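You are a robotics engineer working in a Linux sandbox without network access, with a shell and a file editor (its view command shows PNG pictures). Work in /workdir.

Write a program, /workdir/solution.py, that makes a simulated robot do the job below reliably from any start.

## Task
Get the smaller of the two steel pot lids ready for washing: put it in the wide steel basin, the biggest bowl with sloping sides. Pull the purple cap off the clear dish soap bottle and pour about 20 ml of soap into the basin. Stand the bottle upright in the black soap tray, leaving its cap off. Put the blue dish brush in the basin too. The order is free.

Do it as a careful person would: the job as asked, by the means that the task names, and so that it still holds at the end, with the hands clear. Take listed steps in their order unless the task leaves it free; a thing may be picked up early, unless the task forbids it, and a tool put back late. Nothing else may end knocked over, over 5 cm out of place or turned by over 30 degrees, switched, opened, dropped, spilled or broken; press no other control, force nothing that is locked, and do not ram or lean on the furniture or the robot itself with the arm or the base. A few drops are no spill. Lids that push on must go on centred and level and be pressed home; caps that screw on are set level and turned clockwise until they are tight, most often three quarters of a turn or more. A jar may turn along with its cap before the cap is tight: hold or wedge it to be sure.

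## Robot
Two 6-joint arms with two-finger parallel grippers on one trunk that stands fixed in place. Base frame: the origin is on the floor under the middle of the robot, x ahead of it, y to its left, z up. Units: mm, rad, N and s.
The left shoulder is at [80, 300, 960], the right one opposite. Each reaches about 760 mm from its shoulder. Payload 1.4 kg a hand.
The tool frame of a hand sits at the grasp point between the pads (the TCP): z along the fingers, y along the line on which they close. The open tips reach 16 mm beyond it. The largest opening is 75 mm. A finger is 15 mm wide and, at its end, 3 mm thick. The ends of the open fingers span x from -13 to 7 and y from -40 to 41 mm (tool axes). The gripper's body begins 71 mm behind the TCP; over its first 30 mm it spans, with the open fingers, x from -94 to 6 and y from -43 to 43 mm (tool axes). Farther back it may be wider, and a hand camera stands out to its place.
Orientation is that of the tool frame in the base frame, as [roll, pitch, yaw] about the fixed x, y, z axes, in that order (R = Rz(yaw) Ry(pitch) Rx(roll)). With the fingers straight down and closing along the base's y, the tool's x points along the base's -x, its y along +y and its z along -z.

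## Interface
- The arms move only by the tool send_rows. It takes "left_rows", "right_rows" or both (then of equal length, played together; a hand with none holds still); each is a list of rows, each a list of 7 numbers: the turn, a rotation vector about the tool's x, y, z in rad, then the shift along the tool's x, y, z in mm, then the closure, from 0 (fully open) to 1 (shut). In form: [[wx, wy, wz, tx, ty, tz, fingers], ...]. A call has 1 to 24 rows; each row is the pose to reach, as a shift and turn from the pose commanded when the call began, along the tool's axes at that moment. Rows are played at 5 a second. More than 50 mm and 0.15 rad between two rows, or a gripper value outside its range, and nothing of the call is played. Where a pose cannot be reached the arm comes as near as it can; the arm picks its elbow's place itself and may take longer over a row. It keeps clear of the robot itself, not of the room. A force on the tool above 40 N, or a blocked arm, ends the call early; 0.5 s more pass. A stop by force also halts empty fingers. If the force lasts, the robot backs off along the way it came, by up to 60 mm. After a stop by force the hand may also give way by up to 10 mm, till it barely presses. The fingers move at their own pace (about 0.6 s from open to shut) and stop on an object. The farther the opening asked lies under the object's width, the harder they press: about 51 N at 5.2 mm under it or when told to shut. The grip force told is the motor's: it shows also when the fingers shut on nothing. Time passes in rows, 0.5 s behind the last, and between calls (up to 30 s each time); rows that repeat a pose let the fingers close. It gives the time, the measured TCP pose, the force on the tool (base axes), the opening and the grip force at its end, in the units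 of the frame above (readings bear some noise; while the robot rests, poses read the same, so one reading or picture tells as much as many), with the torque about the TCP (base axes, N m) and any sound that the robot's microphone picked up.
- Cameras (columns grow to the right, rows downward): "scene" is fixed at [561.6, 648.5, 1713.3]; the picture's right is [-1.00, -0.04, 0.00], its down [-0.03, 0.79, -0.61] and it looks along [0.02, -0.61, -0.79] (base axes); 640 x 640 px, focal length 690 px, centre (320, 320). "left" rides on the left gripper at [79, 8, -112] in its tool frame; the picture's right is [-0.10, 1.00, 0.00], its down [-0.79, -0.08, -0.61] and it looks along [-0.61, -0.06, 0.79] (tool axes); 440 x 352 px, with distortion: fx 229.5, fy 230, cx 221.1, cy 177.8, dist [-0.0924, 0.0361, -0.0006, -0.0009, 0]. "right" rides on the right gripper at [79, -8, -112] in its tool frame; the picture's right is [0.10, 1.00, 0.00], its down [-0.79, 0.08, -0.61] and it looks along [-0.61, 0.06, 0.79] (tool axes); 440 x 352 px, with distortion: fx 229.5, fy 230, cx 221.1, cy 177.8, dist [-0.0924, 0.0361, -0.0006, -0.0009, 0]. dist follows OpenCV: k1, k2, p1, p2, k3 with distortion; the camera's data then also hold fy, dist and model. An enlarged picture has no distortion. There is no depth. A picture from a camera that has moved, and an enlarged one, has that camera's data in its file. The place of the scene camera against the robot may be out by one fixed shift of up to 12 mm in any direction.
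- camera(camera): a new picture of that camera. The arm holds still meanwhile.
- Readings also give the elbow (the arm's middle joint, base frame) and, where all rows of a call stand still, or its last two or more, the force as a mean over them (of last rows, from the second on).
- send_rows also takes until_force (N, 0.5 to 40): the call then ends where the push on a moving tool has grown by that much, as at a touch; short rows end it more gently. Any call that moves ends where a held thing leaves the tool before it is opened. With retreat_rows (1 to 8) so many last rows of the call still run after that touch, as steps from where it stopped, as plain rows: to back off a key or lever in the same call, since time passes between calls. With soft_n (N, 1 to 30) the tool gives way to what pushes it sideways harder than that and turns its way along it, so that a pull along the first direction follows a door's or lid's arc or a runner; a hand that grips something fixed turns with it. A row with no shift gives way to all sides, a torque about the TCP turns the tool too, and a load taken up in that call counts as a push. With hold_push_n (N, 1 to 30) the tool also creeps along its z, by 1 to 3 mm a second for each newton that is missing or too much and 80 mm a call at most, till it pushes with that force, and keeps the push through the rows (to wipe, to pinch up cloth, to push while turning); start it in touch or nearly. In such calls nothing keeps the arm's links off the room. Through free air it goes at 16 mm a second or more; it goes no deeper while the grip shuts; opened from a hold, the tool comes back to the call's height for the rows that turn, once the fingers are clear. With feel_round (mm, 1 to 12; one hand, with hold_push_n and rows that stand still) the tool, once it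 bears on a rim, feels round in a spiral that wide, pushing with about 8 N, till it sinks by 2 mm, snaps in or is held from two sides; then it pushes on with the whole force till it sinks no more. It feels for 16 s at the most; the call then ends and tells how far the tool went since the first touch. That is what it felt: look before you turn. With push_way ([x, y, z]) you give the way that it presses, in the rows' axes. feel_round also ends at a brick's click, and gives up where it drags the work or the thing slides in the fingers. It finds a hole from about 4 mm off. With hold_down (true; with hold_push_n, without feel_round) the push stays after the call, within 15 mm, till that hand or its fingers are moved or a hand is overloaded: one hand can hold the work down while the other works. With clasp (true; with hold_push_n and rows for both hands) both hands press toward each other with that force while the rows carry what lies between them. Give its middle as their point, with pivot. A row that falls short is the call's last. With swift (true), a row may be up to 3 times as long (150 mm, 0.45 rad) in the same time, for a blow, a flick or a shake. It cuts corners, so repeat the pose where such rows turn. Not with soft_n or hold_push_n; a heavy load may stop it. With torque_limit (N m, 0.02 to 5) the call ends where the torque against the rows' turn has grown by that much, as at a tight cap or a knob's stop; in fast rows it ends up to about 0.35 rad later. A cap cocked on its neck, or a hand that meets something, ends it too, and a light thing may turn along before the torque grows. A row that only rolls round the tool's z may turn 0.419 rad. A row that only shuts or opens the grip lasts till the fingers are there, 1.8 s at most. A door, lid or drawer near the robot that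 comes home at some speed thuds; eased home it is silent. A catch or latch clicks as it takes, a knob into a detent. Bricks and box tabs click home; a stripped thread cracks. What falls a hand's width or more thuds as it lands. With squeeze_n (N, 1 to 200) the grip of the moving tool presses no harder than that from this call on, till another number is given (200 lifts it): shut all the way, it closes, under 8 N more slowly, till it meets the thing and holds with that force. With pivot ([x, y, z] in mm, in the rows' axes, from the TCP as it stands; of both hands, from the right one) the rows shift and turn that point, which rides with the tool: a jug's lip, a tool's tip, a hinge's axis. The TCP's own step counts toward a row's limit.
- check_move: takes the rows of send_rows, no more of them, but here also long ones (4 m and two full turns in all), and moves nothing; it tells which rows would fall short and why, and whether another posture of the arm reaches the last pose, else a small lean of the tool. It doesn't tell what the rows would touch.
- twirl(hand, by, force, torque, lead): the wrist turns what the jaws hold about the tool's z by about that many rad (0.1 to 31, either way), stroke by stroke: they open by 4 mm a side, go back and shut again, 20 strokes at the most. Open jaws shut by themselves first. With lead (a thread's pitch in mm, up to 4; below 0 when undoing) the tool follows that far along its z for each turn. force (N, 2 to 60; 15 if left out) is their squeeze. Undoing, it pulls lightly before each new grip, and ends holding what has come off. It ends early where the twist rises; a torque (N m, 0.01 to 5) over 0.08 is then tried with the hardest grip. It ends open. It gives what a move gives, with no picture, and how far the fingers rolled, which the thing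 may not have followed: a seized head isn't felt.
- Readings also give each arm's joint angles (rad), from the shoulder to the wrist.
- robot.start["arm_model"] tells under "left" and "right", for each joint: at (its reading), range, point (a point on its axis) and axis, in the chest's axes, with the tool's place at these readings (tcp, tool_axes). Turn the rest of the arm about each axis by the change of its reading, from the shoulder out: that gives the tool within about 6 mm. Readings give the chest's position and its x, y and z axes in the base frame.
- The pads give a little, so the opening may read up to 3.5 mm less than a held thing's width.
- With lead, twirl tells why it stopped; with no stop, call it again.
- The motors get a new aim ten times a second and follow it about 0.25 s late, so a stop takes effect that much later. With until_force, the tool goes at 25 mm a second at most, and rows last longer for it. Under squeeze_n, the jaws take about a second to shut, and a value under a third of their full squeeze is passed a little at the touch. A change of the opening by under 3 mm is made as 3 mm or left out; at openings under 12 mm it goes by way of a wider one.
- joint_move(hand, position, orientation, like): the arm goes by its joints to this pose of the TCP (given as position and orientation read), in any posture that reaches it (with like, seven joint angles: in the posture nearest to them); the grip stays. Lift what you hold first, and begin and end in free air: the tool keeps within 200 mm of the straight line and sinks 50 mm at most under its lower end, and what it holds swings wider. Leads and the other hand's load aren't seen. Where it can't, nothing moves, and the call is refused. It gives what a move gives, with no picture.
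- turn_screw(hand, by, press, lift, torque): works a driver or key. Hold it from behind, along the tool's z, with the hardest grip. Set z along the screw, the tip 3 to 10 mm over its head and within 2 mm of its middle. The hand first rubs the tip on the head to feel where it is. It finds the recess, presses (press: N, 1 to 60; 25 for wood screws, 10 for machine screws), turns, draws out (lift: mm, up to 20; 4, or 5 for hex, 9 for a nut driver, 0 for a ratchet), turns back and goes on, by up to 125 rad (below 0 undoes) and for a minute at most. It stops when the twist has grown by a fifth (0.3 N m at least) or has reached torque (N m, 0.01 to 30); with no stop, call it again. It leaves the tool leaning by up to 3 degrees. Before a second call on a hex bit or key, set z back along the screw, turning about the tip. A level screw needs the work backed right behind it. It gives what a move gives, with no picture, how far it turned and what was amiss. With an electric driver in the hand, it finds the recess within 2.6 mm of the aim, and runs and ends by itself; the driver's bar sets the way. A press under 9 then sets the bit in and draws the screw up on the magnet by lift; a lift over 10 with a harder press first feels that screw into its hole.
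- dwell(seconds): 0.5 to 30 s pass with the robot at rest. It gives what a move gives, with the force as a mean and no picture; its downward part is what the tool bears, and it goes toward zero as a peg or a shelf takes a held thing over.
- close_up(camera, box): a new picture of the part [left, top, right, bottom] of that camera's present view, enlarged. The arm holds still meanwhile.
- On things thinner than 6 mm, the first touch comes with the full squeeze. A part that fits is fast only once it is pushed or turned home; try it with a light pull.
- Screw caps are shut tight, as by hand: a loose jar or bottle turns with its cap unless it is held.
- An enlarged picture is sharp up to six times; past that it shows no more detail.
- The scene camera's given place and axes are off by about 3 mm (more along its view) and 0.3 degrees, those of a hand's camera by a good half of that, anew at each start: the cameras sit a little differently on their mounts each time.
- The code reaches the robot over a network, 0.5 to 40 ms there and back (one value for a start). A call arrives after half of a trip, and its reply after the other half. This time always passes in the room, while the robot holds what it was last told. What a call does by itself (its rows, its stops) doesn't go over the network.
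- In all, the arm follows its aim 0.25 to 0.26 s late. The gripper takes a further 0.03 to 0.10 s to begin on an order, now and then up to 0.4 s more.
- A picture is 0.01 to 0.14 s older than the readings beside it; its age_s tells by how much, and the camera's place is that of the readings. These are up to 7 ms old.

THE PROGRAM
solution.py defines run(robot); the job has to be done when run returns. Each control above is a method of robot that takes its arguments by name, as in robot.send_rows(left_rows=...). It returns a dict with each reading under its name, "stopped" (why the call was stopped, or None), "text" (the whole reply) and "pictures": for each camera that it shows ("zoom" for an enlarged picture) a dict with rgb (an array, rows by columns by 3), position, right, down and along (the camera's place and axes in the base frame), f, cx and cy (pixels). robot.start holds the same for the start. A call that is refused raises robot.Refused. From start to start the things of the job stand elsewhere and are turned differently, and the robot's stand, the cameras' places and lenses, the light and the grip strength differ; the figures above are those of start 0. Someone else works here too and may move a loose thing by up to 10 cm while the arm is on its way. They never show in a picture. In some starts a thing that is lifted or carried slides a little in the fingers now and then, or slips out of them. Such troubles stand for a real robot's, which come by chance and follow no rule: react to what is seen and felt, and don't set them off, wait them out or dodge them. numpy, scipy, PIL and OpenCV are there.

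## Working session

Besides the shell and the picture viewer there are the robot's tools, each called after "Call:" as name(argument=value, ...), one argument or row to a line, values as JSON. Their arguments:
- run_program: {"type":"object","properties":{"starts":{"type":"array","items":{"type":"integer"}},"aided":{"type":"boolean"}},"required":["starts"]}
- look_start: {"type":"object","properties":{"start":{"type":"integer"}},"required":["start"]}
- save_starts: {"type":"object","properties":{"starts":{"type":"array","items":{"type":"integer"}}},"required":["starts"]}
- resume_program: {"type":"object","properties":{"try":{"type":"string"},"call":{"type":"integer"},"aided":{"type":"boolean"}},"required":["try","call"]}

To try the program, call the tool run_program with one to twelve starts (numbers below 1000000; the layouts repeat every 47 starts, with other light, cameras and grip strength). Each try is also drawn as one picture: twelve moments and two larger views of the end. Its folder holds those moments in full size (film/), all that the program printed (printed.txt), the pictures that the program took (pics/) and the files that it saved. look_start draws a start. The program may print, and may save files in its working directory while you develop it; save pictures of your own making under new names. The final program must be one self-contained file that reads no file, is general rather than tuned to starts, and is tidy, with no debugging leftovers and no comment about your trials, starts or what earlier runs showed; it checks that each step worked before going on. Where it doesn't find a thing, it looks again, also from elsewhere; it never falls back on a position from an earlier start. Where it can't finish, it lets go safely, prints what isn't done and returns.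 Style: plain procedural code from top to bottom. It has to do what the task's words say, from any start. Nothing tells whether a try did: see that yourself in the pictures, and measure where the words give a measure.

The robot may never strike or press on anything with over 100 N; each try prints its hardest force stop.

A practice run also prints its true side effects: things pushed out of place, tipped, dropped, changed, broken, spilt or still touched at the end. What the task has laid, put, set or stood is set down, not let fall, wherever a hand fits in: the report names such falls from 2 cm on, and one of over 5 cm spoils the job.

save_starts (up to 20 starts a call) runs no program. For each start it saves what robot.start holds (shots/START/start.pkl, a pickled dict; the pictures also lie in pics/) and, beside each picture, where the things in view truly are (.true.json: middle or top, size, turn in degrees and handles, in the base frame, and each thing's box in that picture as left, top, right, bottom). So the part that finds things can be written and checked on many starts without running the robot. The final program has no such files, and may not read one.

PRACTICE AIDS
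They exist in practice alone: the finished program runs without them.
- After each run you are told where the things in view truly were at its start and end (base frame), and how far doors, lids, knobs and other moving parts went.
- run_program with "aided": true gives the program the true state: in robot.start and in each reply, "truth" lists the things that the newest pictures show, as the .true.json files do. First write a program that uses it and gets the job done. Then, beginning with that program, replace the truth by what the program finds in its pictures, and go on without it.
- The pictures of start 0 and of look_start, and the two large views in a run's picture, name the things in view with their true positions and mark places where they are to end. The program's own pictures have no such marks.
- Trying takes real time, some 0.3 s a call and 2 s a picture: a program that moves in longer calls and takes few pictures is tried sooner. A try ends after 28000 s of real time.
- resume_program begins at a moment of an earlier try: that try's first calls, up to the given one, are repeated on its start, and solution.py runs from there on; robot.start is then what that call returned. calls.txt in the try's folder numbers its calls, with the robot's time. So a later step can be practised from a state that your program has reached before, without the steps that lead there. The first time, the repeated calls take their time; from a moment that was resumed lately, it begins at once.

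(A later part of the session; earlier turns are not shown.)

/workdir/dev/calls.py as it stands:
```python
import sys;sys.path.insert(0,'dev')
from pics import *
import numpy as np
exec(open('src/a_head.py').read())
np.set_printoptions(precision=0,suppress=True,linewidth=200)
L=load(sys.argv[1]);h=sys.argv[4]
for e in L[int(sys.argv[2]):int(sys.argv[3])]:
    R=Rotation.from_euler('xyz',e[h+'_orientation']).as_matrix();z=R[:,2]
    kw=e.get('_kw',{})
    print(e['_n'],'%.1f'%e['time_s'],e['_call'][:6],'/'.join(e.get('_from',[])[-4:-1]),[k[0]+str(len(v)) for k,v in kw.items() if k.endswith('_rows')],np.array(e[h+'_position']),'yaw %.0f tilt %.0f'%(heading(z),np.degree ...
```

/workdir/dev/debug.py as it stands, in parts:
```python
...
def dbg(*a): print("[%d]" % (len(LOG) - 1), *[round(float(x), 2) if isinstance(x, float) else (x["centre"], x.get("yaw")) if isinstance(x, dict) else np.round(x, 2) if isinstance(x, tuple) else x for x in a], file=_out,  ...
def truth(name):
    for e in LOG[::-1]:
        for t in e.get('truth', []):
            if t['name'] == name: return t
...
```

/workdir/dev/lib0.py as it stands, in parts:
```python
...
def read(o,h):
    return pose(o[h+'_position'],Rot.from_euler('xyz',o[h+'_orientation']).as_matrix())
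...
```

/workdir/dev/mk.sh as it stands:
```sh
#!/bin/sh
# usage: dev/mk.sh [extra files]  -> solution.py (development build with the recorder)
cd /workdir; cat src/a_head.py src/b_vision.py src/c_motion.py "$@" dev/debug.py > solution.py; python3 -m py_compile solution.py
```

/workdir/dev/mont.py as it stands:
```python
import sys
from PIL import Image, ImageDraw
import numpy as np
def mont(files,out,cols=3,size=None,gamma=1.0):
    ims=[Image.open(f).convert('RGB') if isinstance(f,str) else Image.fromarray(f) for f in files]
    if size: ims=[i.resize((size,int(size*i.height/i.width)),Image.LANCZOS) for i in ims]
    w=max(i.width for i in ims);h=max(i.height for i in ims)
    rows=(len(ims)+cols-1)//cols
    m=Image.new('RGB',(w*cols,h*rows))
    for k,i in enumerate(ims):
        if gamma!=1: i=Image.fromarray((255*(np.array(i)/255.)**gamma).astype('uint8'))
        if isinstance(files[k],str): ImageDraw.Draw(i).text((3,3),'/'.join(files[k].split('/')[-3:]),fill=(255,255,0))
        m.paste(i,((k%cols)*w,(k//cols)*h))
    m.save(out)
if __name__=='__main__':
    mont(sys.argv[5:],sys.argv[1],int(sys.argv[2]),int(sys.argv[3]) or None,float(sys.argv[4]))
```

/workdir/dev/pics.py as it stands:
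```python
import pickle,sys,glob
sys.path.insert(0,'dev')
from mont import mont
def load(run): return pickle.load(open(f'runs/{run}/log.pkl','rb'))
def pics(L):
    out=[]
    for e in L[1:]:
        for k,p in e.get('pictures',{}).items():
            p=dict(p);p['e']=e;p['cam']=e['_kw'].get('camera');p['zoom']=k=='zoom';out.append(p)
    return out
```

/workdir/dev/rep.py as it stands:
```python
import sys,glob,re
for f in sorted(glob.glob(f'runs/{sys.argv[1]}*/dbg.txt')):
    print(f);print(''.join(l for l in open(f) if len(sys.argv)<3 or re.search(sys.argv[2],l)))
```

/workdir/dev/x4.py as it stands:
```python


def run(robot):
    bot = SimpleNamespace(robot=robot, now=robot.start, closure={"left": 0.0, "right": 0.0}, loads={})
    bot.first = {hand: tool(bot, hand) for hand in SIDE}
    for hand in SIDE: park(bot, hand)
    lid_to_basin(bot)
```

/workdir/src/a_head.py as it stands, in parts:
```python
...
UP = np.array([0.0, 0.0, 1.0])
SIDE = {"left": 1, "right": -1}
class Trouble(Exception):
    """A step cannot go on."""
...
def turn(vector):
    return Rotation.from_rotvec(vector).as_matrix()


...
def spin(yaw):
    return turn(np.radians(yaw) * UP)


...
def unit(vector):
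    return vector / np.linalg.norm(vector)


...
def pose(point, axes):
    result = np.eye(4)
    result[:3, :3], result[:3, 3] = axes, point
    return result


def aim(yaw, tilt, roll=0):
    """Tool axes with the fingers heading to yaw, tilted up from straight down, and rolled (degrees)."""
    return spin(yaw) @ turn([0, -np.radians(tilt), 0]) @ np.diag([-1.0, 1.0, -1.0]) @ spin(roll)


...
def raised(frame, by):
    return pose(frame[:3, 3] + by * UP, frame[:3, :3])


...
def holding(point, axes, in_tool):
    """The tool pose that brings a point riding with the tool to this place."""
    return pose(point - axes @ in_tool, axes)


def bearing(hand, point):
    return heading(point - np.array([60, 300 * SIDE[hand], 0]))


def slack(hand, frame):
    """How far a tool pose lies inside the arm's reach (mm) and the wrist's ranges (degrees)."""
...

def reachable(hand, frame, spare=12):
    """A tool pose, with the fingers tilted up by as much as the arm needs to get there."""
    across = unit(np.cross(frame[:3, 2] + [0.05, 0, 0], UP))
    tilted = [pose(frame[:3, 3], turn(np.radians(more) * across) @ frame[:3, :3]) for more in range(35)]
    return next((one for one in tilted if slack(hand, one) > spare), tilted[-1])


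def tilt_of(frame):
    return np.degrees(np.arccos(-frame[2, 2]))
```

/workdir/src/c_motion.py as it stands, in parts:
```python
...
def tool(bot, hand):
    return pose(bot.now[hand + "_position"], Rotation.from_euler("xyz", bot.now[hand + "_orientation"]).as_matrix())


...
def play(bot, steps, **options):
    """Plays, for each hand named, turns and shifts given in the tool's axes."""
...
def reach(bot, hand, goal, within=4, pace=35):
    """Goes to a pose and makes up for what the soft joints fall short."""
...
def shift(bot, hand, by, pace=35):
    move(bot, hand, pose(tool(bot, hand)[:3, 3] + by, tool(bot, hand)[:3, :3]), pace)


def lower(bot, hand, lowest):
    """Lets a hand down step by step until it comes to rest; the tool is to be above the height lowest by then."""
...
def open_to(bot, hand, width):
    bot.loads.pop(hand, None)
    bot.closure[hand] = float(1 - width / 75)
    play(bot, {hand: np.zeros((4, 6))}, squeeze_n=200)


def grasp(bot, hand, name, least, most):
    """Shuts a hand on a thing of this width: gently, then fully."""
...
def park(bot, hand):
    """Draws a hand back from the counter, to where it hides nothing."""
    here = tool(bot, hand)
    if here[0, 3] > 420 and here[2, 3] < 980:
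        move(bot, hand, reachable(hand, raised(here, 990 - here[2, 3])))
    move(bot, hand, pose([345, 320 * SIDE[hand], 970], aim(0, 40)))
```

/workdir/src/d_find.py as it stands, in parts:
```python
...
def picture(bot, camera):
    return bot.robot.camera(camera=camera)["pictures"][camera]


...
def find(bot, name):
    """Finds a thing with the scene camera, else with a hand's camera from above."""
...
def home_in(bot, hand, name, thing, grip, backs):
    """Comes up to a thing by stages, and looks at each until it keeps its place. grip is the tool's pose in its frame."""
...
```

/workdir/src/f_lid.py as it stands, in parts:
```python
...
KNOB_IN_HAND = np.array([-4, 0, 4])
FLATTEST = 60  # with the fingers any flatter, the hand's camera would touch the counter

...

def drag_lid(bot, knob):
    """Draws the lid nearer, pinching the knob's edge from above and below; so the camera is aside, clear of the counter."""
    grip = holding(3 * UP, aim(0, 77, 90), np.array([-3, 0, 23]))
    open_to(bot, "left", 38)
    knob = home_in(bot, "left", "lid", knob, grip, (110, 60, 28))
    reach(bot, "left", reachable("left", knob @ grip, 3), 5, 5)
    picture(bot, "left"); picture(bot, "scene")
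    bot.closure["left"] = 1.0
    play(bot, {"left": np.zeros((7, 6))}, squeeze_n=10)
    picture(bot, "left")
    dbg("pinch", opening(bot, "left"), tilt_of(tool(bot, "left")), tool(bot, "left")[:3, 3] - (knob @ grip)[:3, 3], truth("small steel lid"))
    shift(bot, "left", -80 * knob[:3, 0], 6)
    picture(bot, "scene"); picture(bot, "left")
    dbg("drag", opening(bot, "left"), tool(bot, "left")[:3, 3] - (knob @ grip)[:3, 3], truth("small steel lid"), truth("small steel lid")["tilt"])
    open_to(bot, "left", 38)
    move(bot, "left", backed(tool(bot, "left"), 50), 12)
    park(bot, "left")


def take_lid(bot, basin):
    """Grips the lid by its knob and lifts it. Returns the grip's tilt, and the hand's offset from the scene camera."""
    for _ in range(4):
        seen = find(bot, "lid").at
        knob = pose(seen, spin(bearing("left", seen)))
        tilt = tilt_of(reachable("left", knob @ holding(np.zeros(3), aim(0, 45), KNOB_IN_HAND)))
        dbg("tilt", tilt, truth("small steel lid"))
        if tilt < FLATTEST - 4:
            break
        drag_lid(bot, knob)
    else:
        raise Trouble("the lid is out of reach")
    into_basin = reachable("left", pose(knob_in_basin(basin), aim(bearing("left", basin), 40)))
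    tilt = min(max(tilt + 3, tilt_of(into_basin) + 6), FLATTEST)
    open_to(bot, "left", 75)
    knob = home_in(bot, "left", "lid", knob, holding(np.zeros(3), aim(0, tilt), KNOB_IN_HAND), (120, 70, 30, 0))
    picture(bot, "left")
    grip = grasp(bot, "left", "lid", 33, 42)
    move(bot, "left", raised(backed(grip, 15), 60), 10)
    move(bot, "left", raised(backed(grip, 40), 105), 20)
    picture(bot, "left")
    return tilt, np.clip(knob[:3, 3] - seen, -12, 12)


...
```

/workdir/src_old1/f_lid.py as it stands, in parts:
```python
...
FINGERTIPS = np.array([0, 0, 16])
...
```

View /workdir/view/a.png

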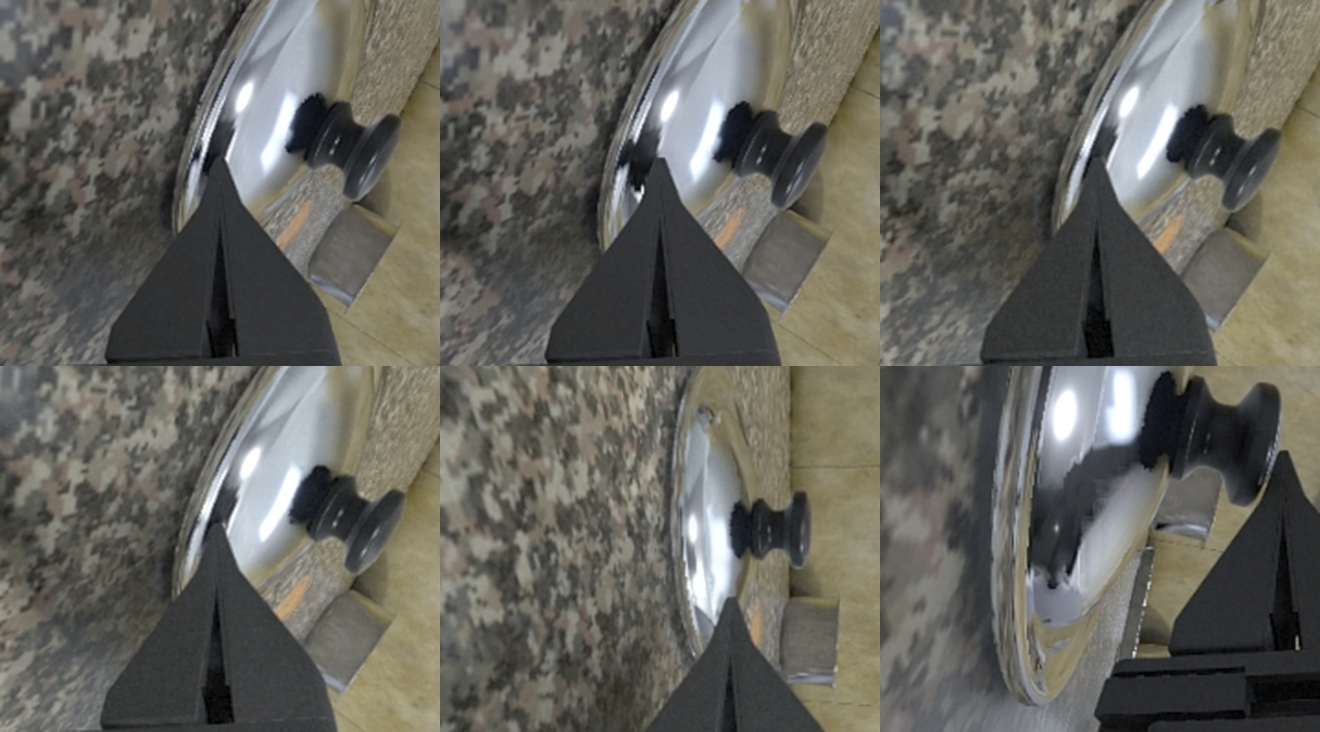

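```bash
cd /workdir; python3 - <<'E'
import sys;sys.path.insert(0,'dev')
from pics import *
import numpy as np
L=load('024_start13')
P=[p for p in pics(L) if p['cam']=='left' and 'take_lid' in p['e']['_from'] and 'drag_lid' not in p['e']['_from']]
for p in P: print(p['e']['_n'],p['zoom'],p['position'],p['rgb'].shape)
ims=[P[0]['rgb'],P[-1]['rgb']]
L=load('023_start13')
ims+=[np.ascontiguousarray(np.rot90(L[25]['pictures']['left']['rgb'][0:330,20:240]))]
L=load('024_start43');ims+=[np.ascontiguousarray(np.rot90(L[7]['pictures']['zoom']['rgb']))]
mont(ims,'view/a.png',2,600,0.7)
E
```

```text
34 True [492.2 346.7 954.5] (351, 440, 3)
36 True [531.5 347.4 912.7] (351, 440, 3)
40 True [577.2 352.5 890.4] (351, 440, 3)
43 True [606.7 356.5 878.5] (351, 440, 3)
45 True [610.8 358.7 882.3] (351, 440, 3)
46 False [610.7 358.6 882. ] (352, 440, 3)
51 False [ 574.6  357.9 1010. ] (352, 440, 3)
```

View /workdir/view/a.png

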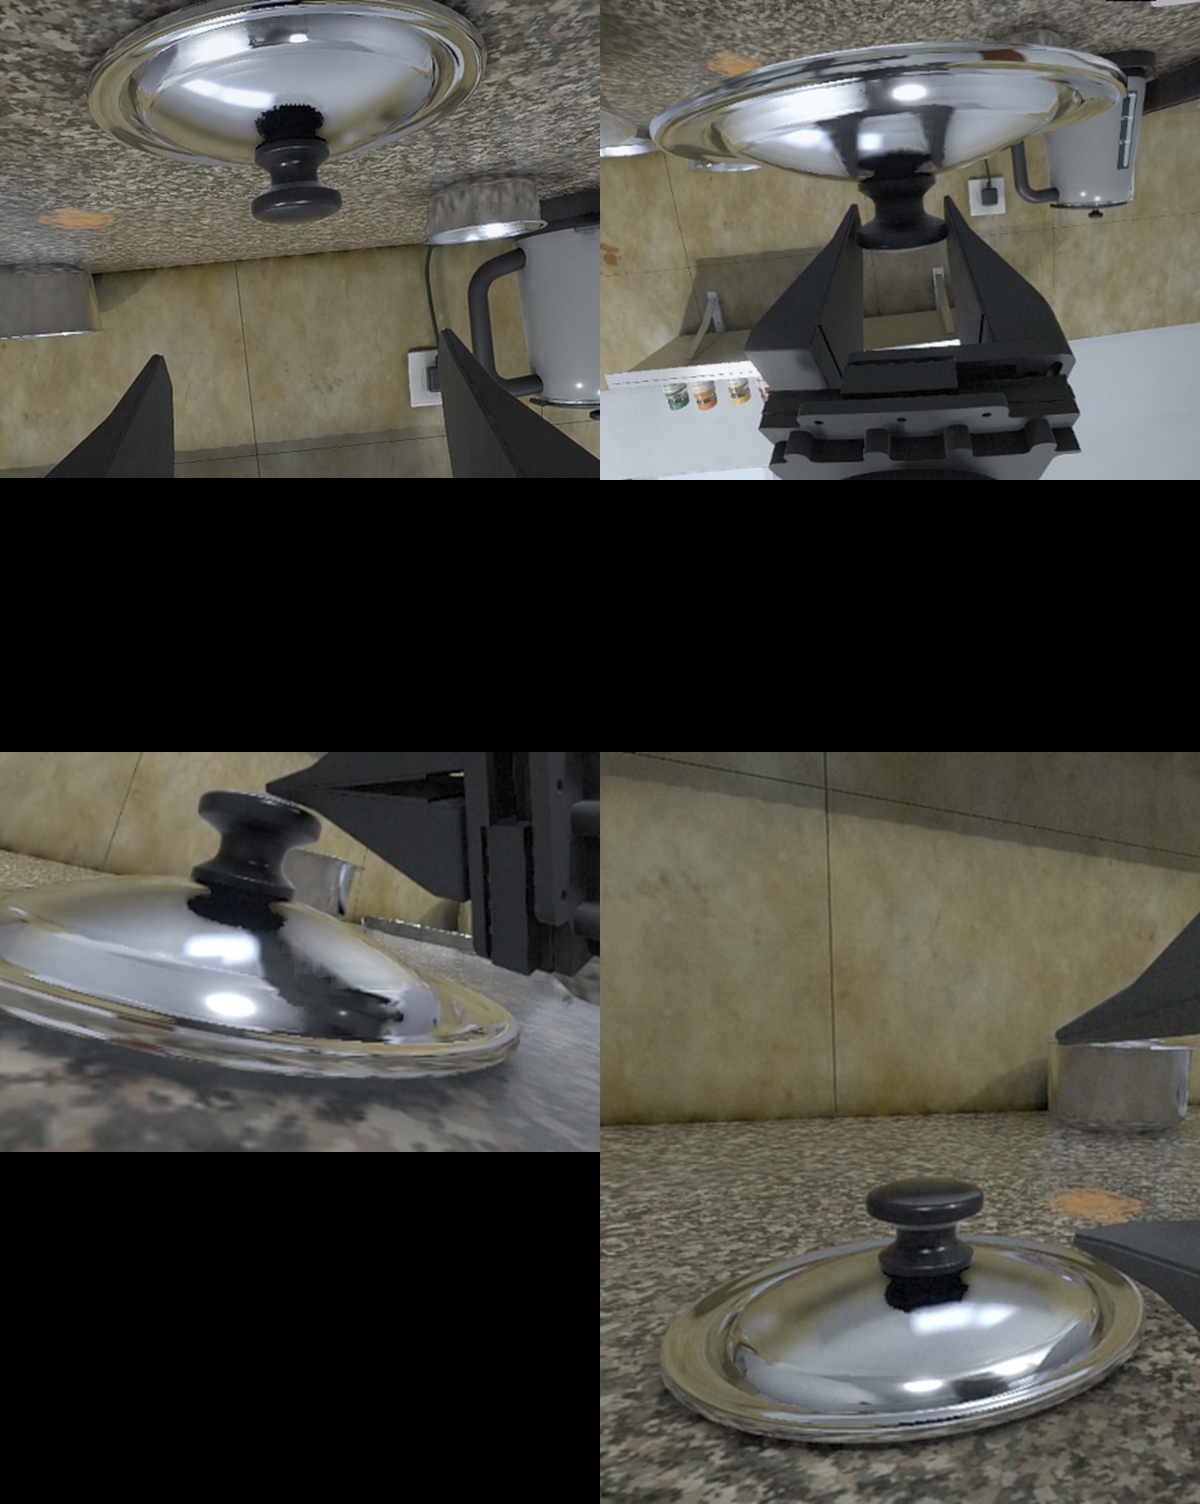

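```bash
cd /workdir; python3 - <<'E'
s=open('src/a_head.py').read()
a=s.index('\n\n\n\ndef reachable')
s=s[:a]+'''

def tilt_of(frame):
    return np.degrees(np.arccos(-frame[2, 2]))


def reachable(hand, frame, spare=12):
    """A tool pose, with the fingers tilted up by as much as the arm needs to get there."""
    across = unit(np.cross(frame[:3, 2] + [0.05, 0, 0], UP))
    for more in range(max(91 - int(tilt_of(frame)), 1)):
        tilted = pose(frame[:3, 3], turn(np.radians(more) * across) @ frame[:3, :3])
        if slack(hand, tilted) > spare:
            break
    if slack(hand, tilted) < -5:
        raise Trouble(f"a place is beyond the {hand} arm's reach")
    return tilted
'''
open('src/a_head.py','w').write(s)
s=open('src/f_lid.py').read()
s=s.replace('''holding(3 * UP, aim(0, 77, 90), np.array([-3, 0, 23]))
    open_to(bot, "left", 38)
    knob = home_in(bot, "left", "lid", knob, grip, (110, 60, 28))''','''holding(2 * UP, aim(0, 77, 90), np.array([-3, 0, 16]))
    open_to(bot, "left", 26)
    knob = home_in(bot, "left", "lid", knob, grip, (110, 60, 30))''').replace('''    open_to(bot, "left", 38)''','''    open_to(bot, "left", 26)''')
open('src/f_lid.py','w').write(s)
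E
dev/mk.sh src/d_find.py src/f_lid.py src/g_brush.py dev/x4.py
```

```text
(no output)
```

Call:
run_program(
  starts=[43,37],
  aided=true,
)

```text
start 43: the program ran to its end; ended at 20 s after 19 calls; force stops 0; side effects: none; picture: runs/025_start43/film.png
truly, at the start (base frame, mm): small steel lid middle [780.0, 374.0, 887.0], turned 159.0 degrees; steel basin middle [690.0, 110.0, 905.0], turned -180.0 degrees; dish soap bottle middle [720.0, -70.0, 942.0], turned -178.0 degrees; black soap tray top [670.0, -270.0, 863.0], turned 180.0 degrees; dish brush middle [670.0, -130.0, 880.0], turned -180.0 degrees; soap tray middle [675.0, -269.0, 877.0], turned 180.0 degrees; scouring pad middle [696.0, -279.0, 870.0]; bottle cap middle [720.0, -70.0, 1015.0], turned -178.0 degrees
truly, at the end (base frame, mm): small steel lid middle [783.0, 374.0, 887.0], turned 159.0 degrees; steel basin middle [690.0, 110.0, 905.0], turned -180.0 degrees; dish soap bottle middle [720.0, -70.0, 942.0], turned -178.0 degrees; black soap tray top [670.0, -270.0, 863.0], turned 180.0 degrees; dish brush middle [670.0, -130.0, 880.0], turned -180.0 degrees; lentil bowl middle [900.0, 575.0, 880.0], turned 180.0 degrees; soap tray middle [675.0, -269.0, 877.0], turned 180.0 degrees; scouring pad middle [696.0, -279.0, 870.0]; teaspoon middle [895.0, -25.0, 867.0], turned 174.0 degrees
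truly, parts that move: kettle switch turns from 0 (shut) to 14 (open) degrees: 0 at the start, 0 to 0 on the way, 0 at the end
  [19] STOP stopped in row 4 (left hand): the held thing left the tool; the commanded pose is now the measured one
FAILED ['lid_to_basin', 'take_lid', 'drag_lid', 'shift', 'move', 'play'] Trouble('stopped in row 4 (left hand): the held thing left the tool; the commanded pose is now the measured one')

start 37: the program ran to its end; ended at 42 s after 37 calls; force stops 0; side effects: none; picture: runs/025_start37/film.png
truly, at the start (base frame, mm): small steel lid middle [785.0, 397.0, 887.0], turned -107.0 degrees; steel basin middle [740.0, 110.0, 905.0], turned -180.0 degrees; dish soap bottle middle [700.0, -70.0, 942.0], turned 180.0 degrees; black soap tray top [720.0, -270.0, 863.0], turned 180.0 degrees; dish brush middle [720.0, -130.0, 880.0], turned -180.0 degrees; soap tray middle [725.0, -269.0, 877.0], turned 180.0 degrees; scouring pad middle [746.0, -279.0, 870.0]; bottle cap middle [700.0, -70.0, 1015.0], turned 180.0 degrees
truly, at the end (base frame, mm): small steel lid middle [796.0, 396.0, 887.0], turned -106.0 degrees; steel basin middle [740.0, 110.0, 905.0], turned -180.0 degrees; dish soap bottle middle [700.0, -70.0, 942.0], turned 180.0 degrees; black soap tray top [720.0, -270.0, 863.0], turned 180.0 degrees; dish brush middle [720.0, -130.0, 880.0], turned -180.0 degrees; lentil bowl middle [950.0, 575.0, 880.0], turned 180.0 degrees; kitchen scale tare button middle [664.0, 675.0, 879.0], slid to -0.0 (shut 0.0, open 2.0); kitchen scale middle [750.0, 730.0, 869.0], turned -90.0 degrees; kettle switch middle [993.0, 693.0, 898.0], turned to 0.0 degrees (shut 0.0, open 14.0); soap tray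 middle [725.0, -269.0, 877.0], turned 180.0 degrees; scouring pad middle [746.0, -279.0, 870.0]; bottle cap middle [700.0, -70.0, 1015.0], turned 180.0 degrees
truly, parts that move: kitchen scale tare button slides from 0 (shut) to 2 (open) mm: -0 at the start, -0 to -0 on the way, -0 at the end; kettle switch turns from 0 (shut) to 14 (open) degrees: 0 at the start, 0 to 0 on the way, 0 at the end; right low cupboard door turns from 0 (shut) to 108 (open) degrees: 0 at the start, 0 to 0 on the way, 0 at the end
  [37] STOP stopped in row 4 (left hand): the held thing left the tool; the commanded pose is now the measured one
FAILED ['lid_to_basin', 'take_lid', 'drag_lid', 'shift', 'move', 'play'] Trouble('stopped in row 4 (left hand): the held thing left the tool; the commanded pose is now the measured one')
```

```bash
cd /workdir; python3 dev/rep.py 025 '.' | cut -c1-200
```

```text
runs/025_start37/dbg.txt
[3] find basin [730. 106. 951.] 0 0.82
[4] find lid [773.4 390.6 908. ] 0 0.7298319
[4] tilt 65.0 ([785.0, 397.0, 887.0], -107.0)
[7] sight lid [770.8 401.6 905.7] [-2.6 11.  -2.3] 0 0.65
[9] sight lid [773.6 401.4 905.4] [ 2.8 -0.2 -0.2] 0 0.66
[11] sight lid [772.6 402.  906.1] [-1.   0.6  0.7] 0 0.62
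[16] pinch 0.0 76.29 [ 0.1  1.  -3.3] ([795.0, 396.0, 887.0], -106.0)
[19] drag 0.0 [-78.1  -7.5 -16.5] ([795.0, 396.0, 887.0], -106.0) 0
[24] find lid [783.5 390.3 908. ] 0 0.7391733
[24] tilt 68.0 ([795.0, 396.0, 887.0], -106.0)
[27] sight lid [782.1 401.3 905. ] [-1.4 11.  -3. ] 0 0.63
[29] sight lid [782.5 401.3 906.3] [0.4 0.  1.3] 0 0.67
[31] sight lid [783.3 400.8 906. ] [ 0.8 -0.5 -0.2] 0 0.62
[36] pinch 13.5 76.41 [ 0.2 -1.2 -3.1] ([796.0, 396.0, 887.0], -106.0)

runs/025_start43/dbg.txt
[3] find basin [692. 114. 951.] 0 0.87
[4] find lid [782.2 381.7 908. ] 0 0.7457149
[4] tilt 67.0 ([780.0, 374.0, 887.0], 159.0)
[7] sight lid [779.9 377.7 879.3] [ -2.3  -4.1 -28.7] 0 0.6
[9] sight lid [780.7 376.2 879.2] [ 0.8 -1.5 -0.1] 0 0.64
[11] sight lid [783.6 377.8 881.3] [3.  1.6 2.2] 0 0.59
[13] sight lid [786.4 377.9 883.9] [2.8 0.1 2.6] 0 0.54
[18] pinch 15.1 77.04 [ 1.1 -0.1  2.3] ([783.0, 374.0, 887.0], 159.0)
```

```bash
cd /workdir; python3 dev/calls.py 025_start43 13 20 left | cut -c1-150; python3 - <<'E'
import sys;sys.path.insert(0,'dev')
from pics import *
ims=[]
for r in ('025_start43','025_start37'):
    L=load(r)
    P=[p for p in pics(L) if p['cam']=='left' and not p['zoom'] and 'drag_lid' in p['e']['_from']]
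    ims+= [p['rgb'][100:220,160:290] for p in P[-2:]]
mont(ims,'view/a.png',4,330,0.7)
E
```

```text
13 13.4 close_ drag_lid/home_in/sight [] [738. 372. 892.] yaw 6 tilt 77 w 26.1 g 0.1 F [-7. -0.  1.] 
14 15.5 send_r drag_lid/reach/move ['l7'] [772. 378. 892.] yaw 7 tilt 77 w 26.1 g 0.0 F [-9. -1.  2.] 
15 15.5 camera lid_to_basin/take_lid/drag_lid [] [772. 378. 892.] yaw 7 tilt 77 w 26.1 g 0.0 F [-9. -1.  2.] 
16 15.5 camera lid_to_basin/take_lid/drag_lid [] [772. 378. 892.] yaw 7 tilt 77 w 26.1 g 0.0 F [-9. -1.  2.] 
17 18.3 send_r lid_to_basin/take_lid/drag_lid ['l7'] [772. 379. 892.] yaw 7 tilt 77 w 15.1 g 6.4 F [-6. -1.  2.] 
18 18.3 camera lid_to_basin/take_lid/drag_lid [] [772. 379. 892.] yaw 7 tilt 77 w 15.1 g 6.4 F [-6. -1.  2.] 
19 20.2 send_r drag_lid/shift/move ['l14'] [754. 377. 879.] yaw 6 tilt 76 w 0.0 g 28.1 F [-1. -0.  0.] stopped in row 4 (left hand): the held thing le
```

View /workdir/view/a.png

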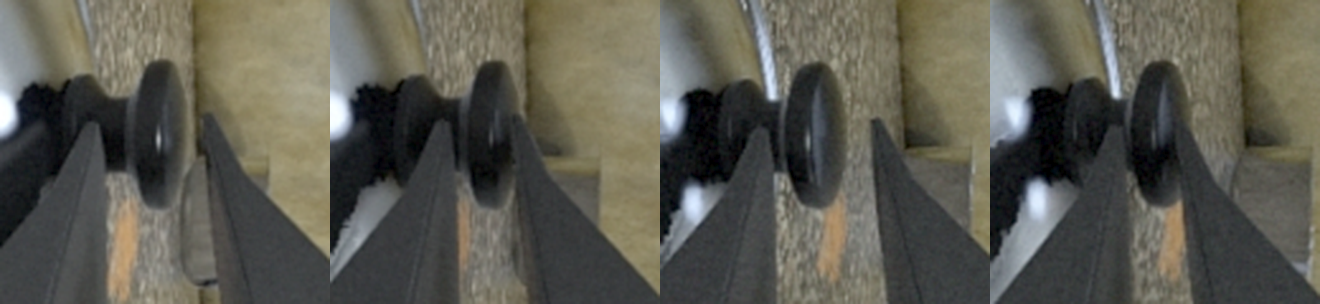

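```bash
cd /workdir; python3 - <<'E'
s=open('src/f_lid.py').read()
s=s.replace('''    bot.closure["left"] = 1.0
    play(bot, {"left": np.zeros((7, 6))}, squeeze_n=10)
''','''    grasp(bot, "left", "lid", 3, 20)
''').replace('-80 * knob[:3, 0], 6','-80 * knob[:3, 0] + 14 * UP, 6').replace('holding(2 * UP, aim(0, 77, 90)','holding(3 * UP, aim(0, 80, 90)')
open('src/f_lid.py','w').write(s)
E
dev/mk.sh src/d_find.py src/f_lid.py src/g_brush.py dev/x4.py
```

```text
(no output)
```

Call:
run_program(
  starts=[43,37,13],
  aided=true,
)

```text
start 43: the program ran to its end; ended at 21 s after 20 calls; force stops 0; side effects: none; picture: runs/026_start43/film.png
truly, at the start (base frame, mm): small steel lid middle [780.0, 374.0, 887.0], turned 159.0 degrees; steel basin middle [690.0, 110.0, 905.0], turned -180.0 degrees; dish soap bottle middle [720.0, -70.0, 942.0], turned -178.0 degrees; black soap tray top [670.0, -270.0, 863.0], turned 180.0 degrees; dish brush middle [670.0, -130.0, 880.0], turned -180.0 degrees; soap tray middle [675.0, -269.0, 877.0], turned 180.0 degrees; scouring pad middle [696.0, -279.0, 870.0]; bottle cap middle [720.0, -70.0, 1015.0], turned -178.0 degrees
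truly, at the end (base frame, mm): small steel lid middle [836.0, 384.0, 887.0], turned 159.0 degrees; steel basin middle [690.0, 110.0, 905.0], turned -180.0 degrees; dish soap bottle middle [720.0, -70.0, 942.0], turned -178.0 degrees; black soap tray top [670.0, -270.0, 863.0], turned 180.0 degrees; dish brush middle [670.0, -130.0, 880.0], turned -180.0 degrees; lentil bowl middle [900.0, 575.0, 880.0], turned 180.0 degrees; soap tray middle [675.0, -269.0, 877.0], turned 180.0 degrees; scouring pad middle [696.0, -279.0, 870.0]; teaspoon middle [895.0, -25.0, 867.0], turned 174.0 degrees
truly, parts that move: kettle switch turns from 0 (shut) to 14 (open) degrees: 0 at the start, 0 to 0 on the way, 0 at the end
  [20] STOP stopped in row 3 (left hand): the held thing left the tool; the commanded pose is now the measured one
FAILED ['lid_to_basin', 'take_lid', 'drag_lid', 'shift', 'move', 'play'] Trouble('stopped in row 3 (left hand): the held thing left the tool; the commanded pose is now the measured one')

start 37: the program ran to its end; ended at 17 s after 15 calls; force stops 0; side effects: none; picture: runs/026_start37/film.png
truly, at the start (base frame, mm): small steel lid middle [785.0, 397.0, 887.0], turned -107.0 degrees; steel basin middle [740.0, 110.0, 905.0], turned -180.0 degrees; dish soap bottle middle [700.0, -70.0, 942.0], turned 180.0 degrees; black soap tray top [720.0, -270.0, 863.0], turned 180.0 degrees; dish brush middle [720.0, -130.0, 880.0], turned -180.0 degrees; soap tray middle [725.0, -269.0, 877.0], turned 180.0 degrees; scouring pad middle [746.0, -279.0, 870.0]; bottle cap middle [700.0, -70.0, 1015.0], turned 180.0 degrees
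truly, at the end (base frame, mm): small steel lid middle [797.0, 397.0, 887.0], turned -105.0 degrees; steel basin middle [740.0, 110.0, 905.0], turned -180.0 degrees; dish soap bottle middle [700.0, -70.0, 942.0], turned 180.0 degrees; black soap tray top [720.0, -270.0, 863.0], turned 180.0 degrees; dish brush middle [720.0, -130.0, 880.0], turned -180.0 degrees; lentil bowl middle [950.0, 575.0, 880.0], turned 180.0 degrees; kitchen scale tare button middle [664.0, 675.0, 879.0], slid to -0.0 (shut 0.0, open 2.0); kitchen scale middle [750.0, 730.0, 869.0], turned -90.0 degrees; kettle switch middle [993.0, 693.0, 898.0], turned to 0.0 degrees (shut 0.0, open 14.0); soap tray middle [725.0, -269.0, 877.0], turned 180.0 degrees; scouring pad middle [746.0, -279.0, 870.0]; bottle cap middle [700.0, -70.0, 1015.0], turned 180.0 degrees
truly, parts that move: kitchen scale tare button slides from 0 (shut) to 2 (open) mm: -0 at the start, -0 to -0 on the way, -0 at the end; kettle switch turns from 0 (shut) to 14 (open) degrees: 0 at the start, 0 to 0 on the way, 0 at the end
FAILED ['lid_to_basin', 'take_lid', 'drag_lid', 'grasp'] Trouble('the lid is not between the fingers')

start 13: the program ran to its end; ended at 19 s after 18 calls; force stops 0; side effects: none; picture: runs/026_start13/film.png
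truly, at the start (base frame, mm): small steel lid middle [810.0, 334.0, 887.0], turned -105.0 degrees; steel basin middle [740.0, 60.0, 905.0], turned -180.0 degrees; dish soap bottle middle [700.0, -120.0, 942.0], turned 180.0 degrees; black soap tray top [720.0, -320.0, 863.0], turned 180.0 degrees; dish brush middle [720.0, -180.0, 880.0], turned -180.0 degrees; soap tray middle [725.0, -319.0, 877.0], turned 180.0 degrees; scouring pad middle [746.0, -329.0, 870.0]; bottle cap middle [700.0, -120.0, 1015.0], turned 180.0 degrees
truly, at the end (base frame, mm): small steel lid middle [828.0, 333.0, 887.0], turned -104.0 degrees; steel basin middle [740.0, 60.0, 905.0], turned -180.0 degrees; dish soap bottle middle [700.0, -120.0, 942.0], turned 180.0 degrees; black soap tray top [720.0, -320.0, 863.0], turned 180.0 degrees; dish brush middle [720.0, -180.0, 880.0], turned -180.0 degrees; lentil bowl middle [950.0, 525.0, 880.0], turned 180.0 degrees; soap tray middle [725.0, -319.0, 877.0], turned 180.0 degrees; bottle cap middle [700.0, -120.0, 1015.0], turned 180.0 degrees; scouring pad middle [746.0, -329.0, 870.0]; teaspoon middle [945.0, -75.0, 867.0], turned 174.0 degrees
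FAILED ['lid_to_basin', 'take_lid', 'drag_lid', 'grasp'] Trouble('the lid is not between the fingers')
```

```bash
cd /workdir; python3 dev/rep.py 026 'tilt|pinch|drag|grasp|left|down|short' | cut -c1-200
```

```text
runs/026_start13/dbg.txt
[4] tilt 77.0 ([810.0, 334.0, 887.0], -105.0)
[18] grasp lid 0.0

runs/026_start37/dbg.txt
[4] tilt 65.0 ([785.0, 397.0, 887.0], -107.0)
[15] grasp lid 0.0

runs/026_start43/dbg.txt
[4] tilt 67.0 ([780.0, 374.0, 887.0], 159.0)
[17] grasp lid 13.8
[19] pinch 13.3 80.19 [ 1.4 -2.3  1.6] ([784.0, 375.0, 887.0], 161.0)
```

```bash
cd /workdir; cat > dev/x6.py <<'E'


def run(robot):
    bot = SimpleNamespace(robot=robot, now=robot.start, closure={"left": 0.0, "right": 0.0}, loads={})
    bot.first = {hand: tool(bot, hand) for hand in SIDE}
    park(bot, "left")
    TIP = np.array([7, 0, 16])
    for roll, width, r in ((0, 0, 52), (25, 75, 52), (0, 0, 70)):
        seen = find(bot, "lid").at
        knob = pose(seen, spin(bearing("left", seen)))
        open_to(bot, "left", width)
        tip = TIP + [0, width / 2, 0]
        knob = home_in(bot, "left", "lid", knob, holding(np.array([-r, 0, 0]), aim(0, 48, roll), tip), (60, 15))
        touch = reachable("left", knob @ holding(np.array([-r, 0, -34]), aim(0, 45, roll), tip))
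        reach(bot, "left", raised(touch, 18), 4, 12)
        lower(bot, "left", touch[2, 3] - 30)
        picture(bot, "left")
        dbg("touch", tilt_of(tool(bot, "left")), tool(bot, "left")[:3, 3] - touch[:3, 3], truth("small steel lid"))
        for _ in range(3):
            shift(bot, "left", -15 * knob[:3, 0], 3)
            picture(bot, "left")
            dbg("drag", tilt_of(tool(bot, "left")), tool(bot, "left")[:3, 3] - touch[:3, 3], bot.now["left_wrist_force"], truth("small steel lid"))
        shift(bot, "left", [-10, 0, 60], 15)
        park(bot, "left")
E
dev/mk.sh src/d_find.py dev/x6.py
```

```text
(no output)
```

Call:
run_program(
  starts=[43],
  aided=true,
)

```text
start 43: the program ran to its end; ended at 84 s after 84 calls; force stops 0; side effects: none; picture: runs/027_start43/film.png
truly, at the start (base frame, mm): small steel lid middle [780.0, 374.0, 887.0], turned 159.0 degrees; steel basin middle [690.0, 110.0, 905.0], turned -180.0 degrees; dish soap bottle middle [720.0, -70.0, 942.0], turned -178.0 degrees; black soap tray top [670.0, -270.0, 863.0], turned 180.0 degrees; dish brush middle [670.0, -130.0, 880.0], turned -180.0 degrees; soap tray middle [675.0, -269.0, 877.0], turned 180.0 degrees; scouring pad middle [696.0, -279.0, 870.0]; bottle cap middle [720.0, -70.0, 1015.0], turned -178.0 degrees
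truly, at the end (base frame, mm): small steel lid middle [711.0, 361.0, 887.0], turned 162.0 degrees; steel basin middle [690.0, 110.0, 905.0], turned -180.0 degrees; dish soap bottle middle [720.0, -70.0, 942.0], turned -178.0 degrees; black soap tray top [670.0, -270.0, 863.0], turned 180.0 degrees; dish brush middle [670.0, -130.0, 880.0], turned -180.0 degrees; soap tray middle [675.0, -269.0, 877.0], turned 180.0 degrees; scouring pad middle [696.0, -279.0, 870.0]; bottle cap middle [720.0, -70.0, 1015.0], turned -178.0 degrees
truly, parts that move: kettle switch turns from 0 (shut) to 14 (open) degrees: 0 at the start, 0 to 0 on the way, 0 at the end; right low cupboard door turns from 0 (shut) to 108 (open) degrees: 0 at the start, 0 to 0 on the way, 0 at the end
```

```bash
cd /workdir; python3 dev/rep.py 027 '.' | cut -c1-200
```

```text
runs/027_start43/dbg.txt
[2] find lid [782.2 381.6 908. ] 0 0.7378487
[6] sight lid [765.4 370.5 889.7] [-16.7 -11.1 -18.3] 0 0.57
[9] sight lid [768.7 368.5 888. ] [ 3.3 -2.  -1.7] 0 0.62
[12] sight lid [776.4 369.1 888. ] [ 7.7  0.6 -0. ] 0 0.57
[14] sight lid [778.3 369.1 889.3] [1.9 0.  1.3] 0 0.57
[20] lower 30.49 [4.8 5.6 6.6 0.4 0.3]
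[21] touch 50.59 [ 4.5 -0.   0.5] ([785.0, 375.0, 887.0], 159.0)
[23] drag 52.6 [-1.5 -0.8 -3.9] [11.7, 0.9, 1.4] ([787.0, 375.0, 887.0], 159.0)
[25] drag 52.48 [-16.6  -2.1  -4.6] [8.9, 1.8, 1.2] ([774.0, 372.0, 887.0], 159.0)
[27] drag 52.31 [-31.6  -3.9  -4.7] [7.7, 0.2, 1.0] ([760.0, 370.0, 887.0], 160.0)
[31] find lid [761.3 377.1 908. ] 0 0.7406247
[34] sight lid [745.6 366.2 888.4] [-15.7 -10.9 -19.6] 0 0.6
[37] sight lid [748.4 366.1 886.9] [ 2.8 -0.1 -1.6] 0 0.62
[40] sight lid [756.4 369.5 887.8] [8.  3.4 0.9] 0 0.57
[42] sight lid [755.6 369.3 888.3] [-0.8 -0.2  0.5] 0 0.58
[46] lower 46.06 [2.9 0.5 0. ]
[47] touch 45.66 [ 1.9 -0.1 16.1] ([759.0, 370.0, 887.0], 160.0)
[49] drag 48.92 [-0.  -1.  15.4] [6.3, -0.7, 3.2] ([759.0, 370.0, 887.0], 160.0)
[51] drag 50.19 [-8.9 -1.7 14.6] [7.7, 0.5, 1.1] ([759.0, 370.0, 887.0], 160.0)
[53] drag 49.91 [-24.4  -3.1  14.3] [7.6, 0.0, 0.6] ([759.0, 370.0, 887.0], 160.0)
[57] find lid [761.3 377.1 908. ] 0 0.7395207
[60] sight lid [745.  367.1 887.8] [-16.3 -10.  -20.2] 0 0.61
[63] sight lid [747.2 363.8 886.1] [ 2.2 -3.3 -1.6] 0 0.64
[66] sight lid [756.8 364.5 886. ] [ 9.7  0.7 -0.1] 0 0.57
[68] sight lid [755.7 364.8 887. ] [-1.2  0.2  1. ] 0 0.58
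[74] lower 29.31 [2.4 7.6 7.  1.4 1.2]
[75] touch 47.78 [ 8.5 -0.9 -0.7] ([759.0, 370.0, 887.0], 160.0)
[77] drag 49.22 [ 1.8 -1.  -1.6] [7.8, 1.2, 2.1] ([752.0, 368.0, 887.0], 160.0)
[79] drag 48.93 [-13.3  -2.2  -1.6] [6.1, 1.2, 0.1] ([737.0, 365.0, 887.0], 160.0)
[81] drag 48.93 [-28.   -4.6  -1.6] [6.8, 1.8, 1.6] ([723.0, 363.0, 887.0], 161.0)
```

```bash
cd /workdir; python3 dev/calls.py 027_start43 14 24 left | cut -c1-140; python3 dev/calls.py 027_start43 42 50 left | cut -c1-140;  python3 dev/calls.py 027_start43 68 76 left | cut -c1-140; python3 - <<'E'
import sys;sys.path.insert(0,'dev')
from pics import *
L=load('027_start43')
mont([L[n]['pictures']['left']['rgb'][40:240,80:360] for n in (21,47,75)],'view/a.png',3,420,0.7)
E
```

```text
14 14.5 close_ run/home_in/sight [] [707. 360. 913.] yaw 6 tilt 48 w 0.0 g 46.3 F [-11.   0.  -1.] 
15 15.9 send_r run/reach/move ['l3'] [719. 362. 890.] yaw 6 tilt 48 w 0.0 g 45.4 F [1. 1. 1.] 
16 17.0 send_r lower/shift/move ['l3'] [719. 362. 885.] yaw 6 tilt 49 w 0.0 g 45.5 F [0. 0. 1.] 
17 18.2 send_r lower/shift/move ['l3'] [719. 362. 879.] yaw 6 tilt 49 w 0.0 g 46.6 F [4. 1. 3.] 
18 19.3 send_r lower/shift/move ['l3'] [720. 362. 873.] yaw 6 tilt 49 w 0.0 g 45.6 F [0. 0. 2.] 
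19 20.4 send_r lower/shift/move ['l3'] [724. 363. 872.] yaw 6 tilt 50 w 0.0 g 45.5 F [ 0. -1.  4.] 
20 21.6 send_r lower/shift/move ['l3'] [725. 362. 872.] yaw 6 tilt 51 w 0.0 g 46.2 F [-1.  0.  3.] 
21 21.6 camera <module>/run/run [] [725. 362. 872.] yaw 6 tilt 51 w 0.0 g 46.2 F [-1.  0.  3.] 
22 23.1 send_r run/shift/move ['l5'] [719. 362. 868.] yaw 6 tilt 53 w 0.0 g 45.6 F [12.  1.  1.] 
23 23.1 camera <module>/run/run [] [719. 362. 868.] yaw 6 tilt 53 w 0.0 g 45.6 F [12.  1.  1.] 
42 41.8 close_ run/home_in/sight [] [682. 324. 903.] yaw 7 tilt 49 w 74.7 g 0.0 F [-12.  -0.  -2.] 
43 43.2 send_r run/reach/move ['l3'] [690. 325. 878.] yaw 6 tilt 45 w 74.7 g 0.1 F [-8.  0. -0.] 
44 44.3 send_r lower/shift/move ['l3'] [692. 325. 876.] yaw 6 tilt 45 w 74.7 g 0.1 F [-2. -1.  2.] 
45 45.4 send_r lower/shift/move ['l3'] [692. 325. 875.] yaw 6 tilt 46 w 74.5 g 0.0 F [ 1. -1.  6.] 
46 46.6 send_r lower/shift/move ['l3'] [692. 325. 875.] yaw 6 tilt 46 w 74.5 g 0.2 F [4. 0. 7.] 
47 46.6 camera <module>/run/run [] [692. 325. 875.] yaw 6 tilt 46 w 74.5 g 0.2 F [4. 0. 7.] 
48 48.1 send_r run/shift/move ['l5'] [690. 324. 874.] yaw 5 tilt 49 w 74.5 g 0.0 F [ 6. -1.  3.] 
49 48.1 camera <module>/run/run [] [690. 324. 874.] yaw 5 tilt 49 w 74.5 g 0.0 F [ 6. -1.  3.] 
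68 67.2 close_ run/home_in/sight [] [670. 354. 914.] yaw 6 tilt 49 w 0.0 g 46.2 F [-9. -1. -1.] 
69 68.6 send_r run/reach/move ['l3'] [680. 355. 888.] yaw 6 tilt 45 w 0.0 g 46.1 F [-14.  -1.  -1.] 
70 69.8 send_r lower/shift/move ['l3'] [681. 355. 886.] yaw 6 tilt 45 w 0.0 g 46.1 F [-0.  0.  0.] 
71 70.9 send_r lower/shift/move ['l3'] [682. 355. 878.] yaw 6 tilt 45 w 0.0 g 46.0 F [-0.  0.  1.] 
72 72.0 send_r lower/shift/move ['l3'] [681. 355. 871.] yaw 6 tilt 46 w 0.0 g 45.9 F [7. 1. 2.] 
73 73.2 send_r lower/shift/move ['l3'] [684. 356. 870.] yaw 6 tilt 47 w 0.0 g 46.3 F [0. 0. 3.] 
74 74.3 send_r lower/shift/move ['l3'] [688. 356. 869.] yaw 6 tilt 48 w 0.0 g 46.1 F [0. 1. 3.] 
75 74.3 camera <module>/run/run [] [688. 356. 869.] yaw 6 tilt 48 w 0.0 g 46.1 F [0. 1. 3.] 
```

View /workdir/view/a.png

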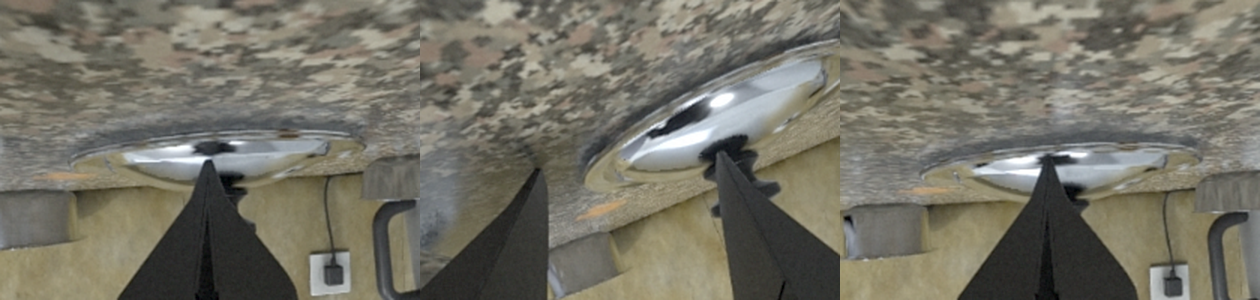

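```bash
cd /workdir; python3 - <<'E'
s=open('src/f_lid.py').read()
a=s.index('def drag_lid'); b=s.index('def take_lid')
s=s[:a]+'''def drag_lid(bot, knob):
    """Draws the lid nearer with the fingertips on the foot of its dome. Far out, the camera is rolled clear of the counter."""
    grip = holding(DOME_FOOT + 25 * UP, aim(0, 45), FINGERTIPS)
    open_to(bot, "left", 0)
    knob = home_in(bot, "left", "lid", knob, grip, (70, 20, 0))
    touch = reachable("left", knob @ raised(grip, -25), 6)
    dbg("drag tilt", tilt_of(touch))
    if tilt_of(touch) > ROLL_FROM:
        touch = reachable("left", knob @ holding(DOME_FOOT, aim(0, 52, 60), FINGERTIPS), 6)
    reach(bot, "left", reachable("left", raised(touch, 18), 2), 4, 12)
    lower(bot, "left", touch[2, 3] - 30)
    picture(bot, "left")
    dbg("touch", tilt_of(tool(bot, "left")), tool(bot, "left")[:3, 3] - touch[:3, 3], truth("small steel lid"))
    shift(bot, "left", -100 * knob[:3, 0], 4.5)
    picture(bot, "left")
    dbg("drag", tilt_of(tool(bot, "left")), tool(bot, "left")[:3, 3] - touch[:3, 3], truth("small steel lid"))
    shift(bot, "left", 60 * UP, 15)
    park(bot, "left")


'''+s[b:]
s=s.replace('FLATTEST = 60','FINGERTIPS, DOME_FOOT = np.array([7, 0, 16]), np.array([-62, 0, -38])\nROLL_FROM = 0\nFLATTEST = 60')
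open('src/f_lid.py','w').write(s)
E
dev/mk.sh src/d_find.py src/f_lid.py src/g_brush.py dev/x4.py
```

```text
(no output)
```

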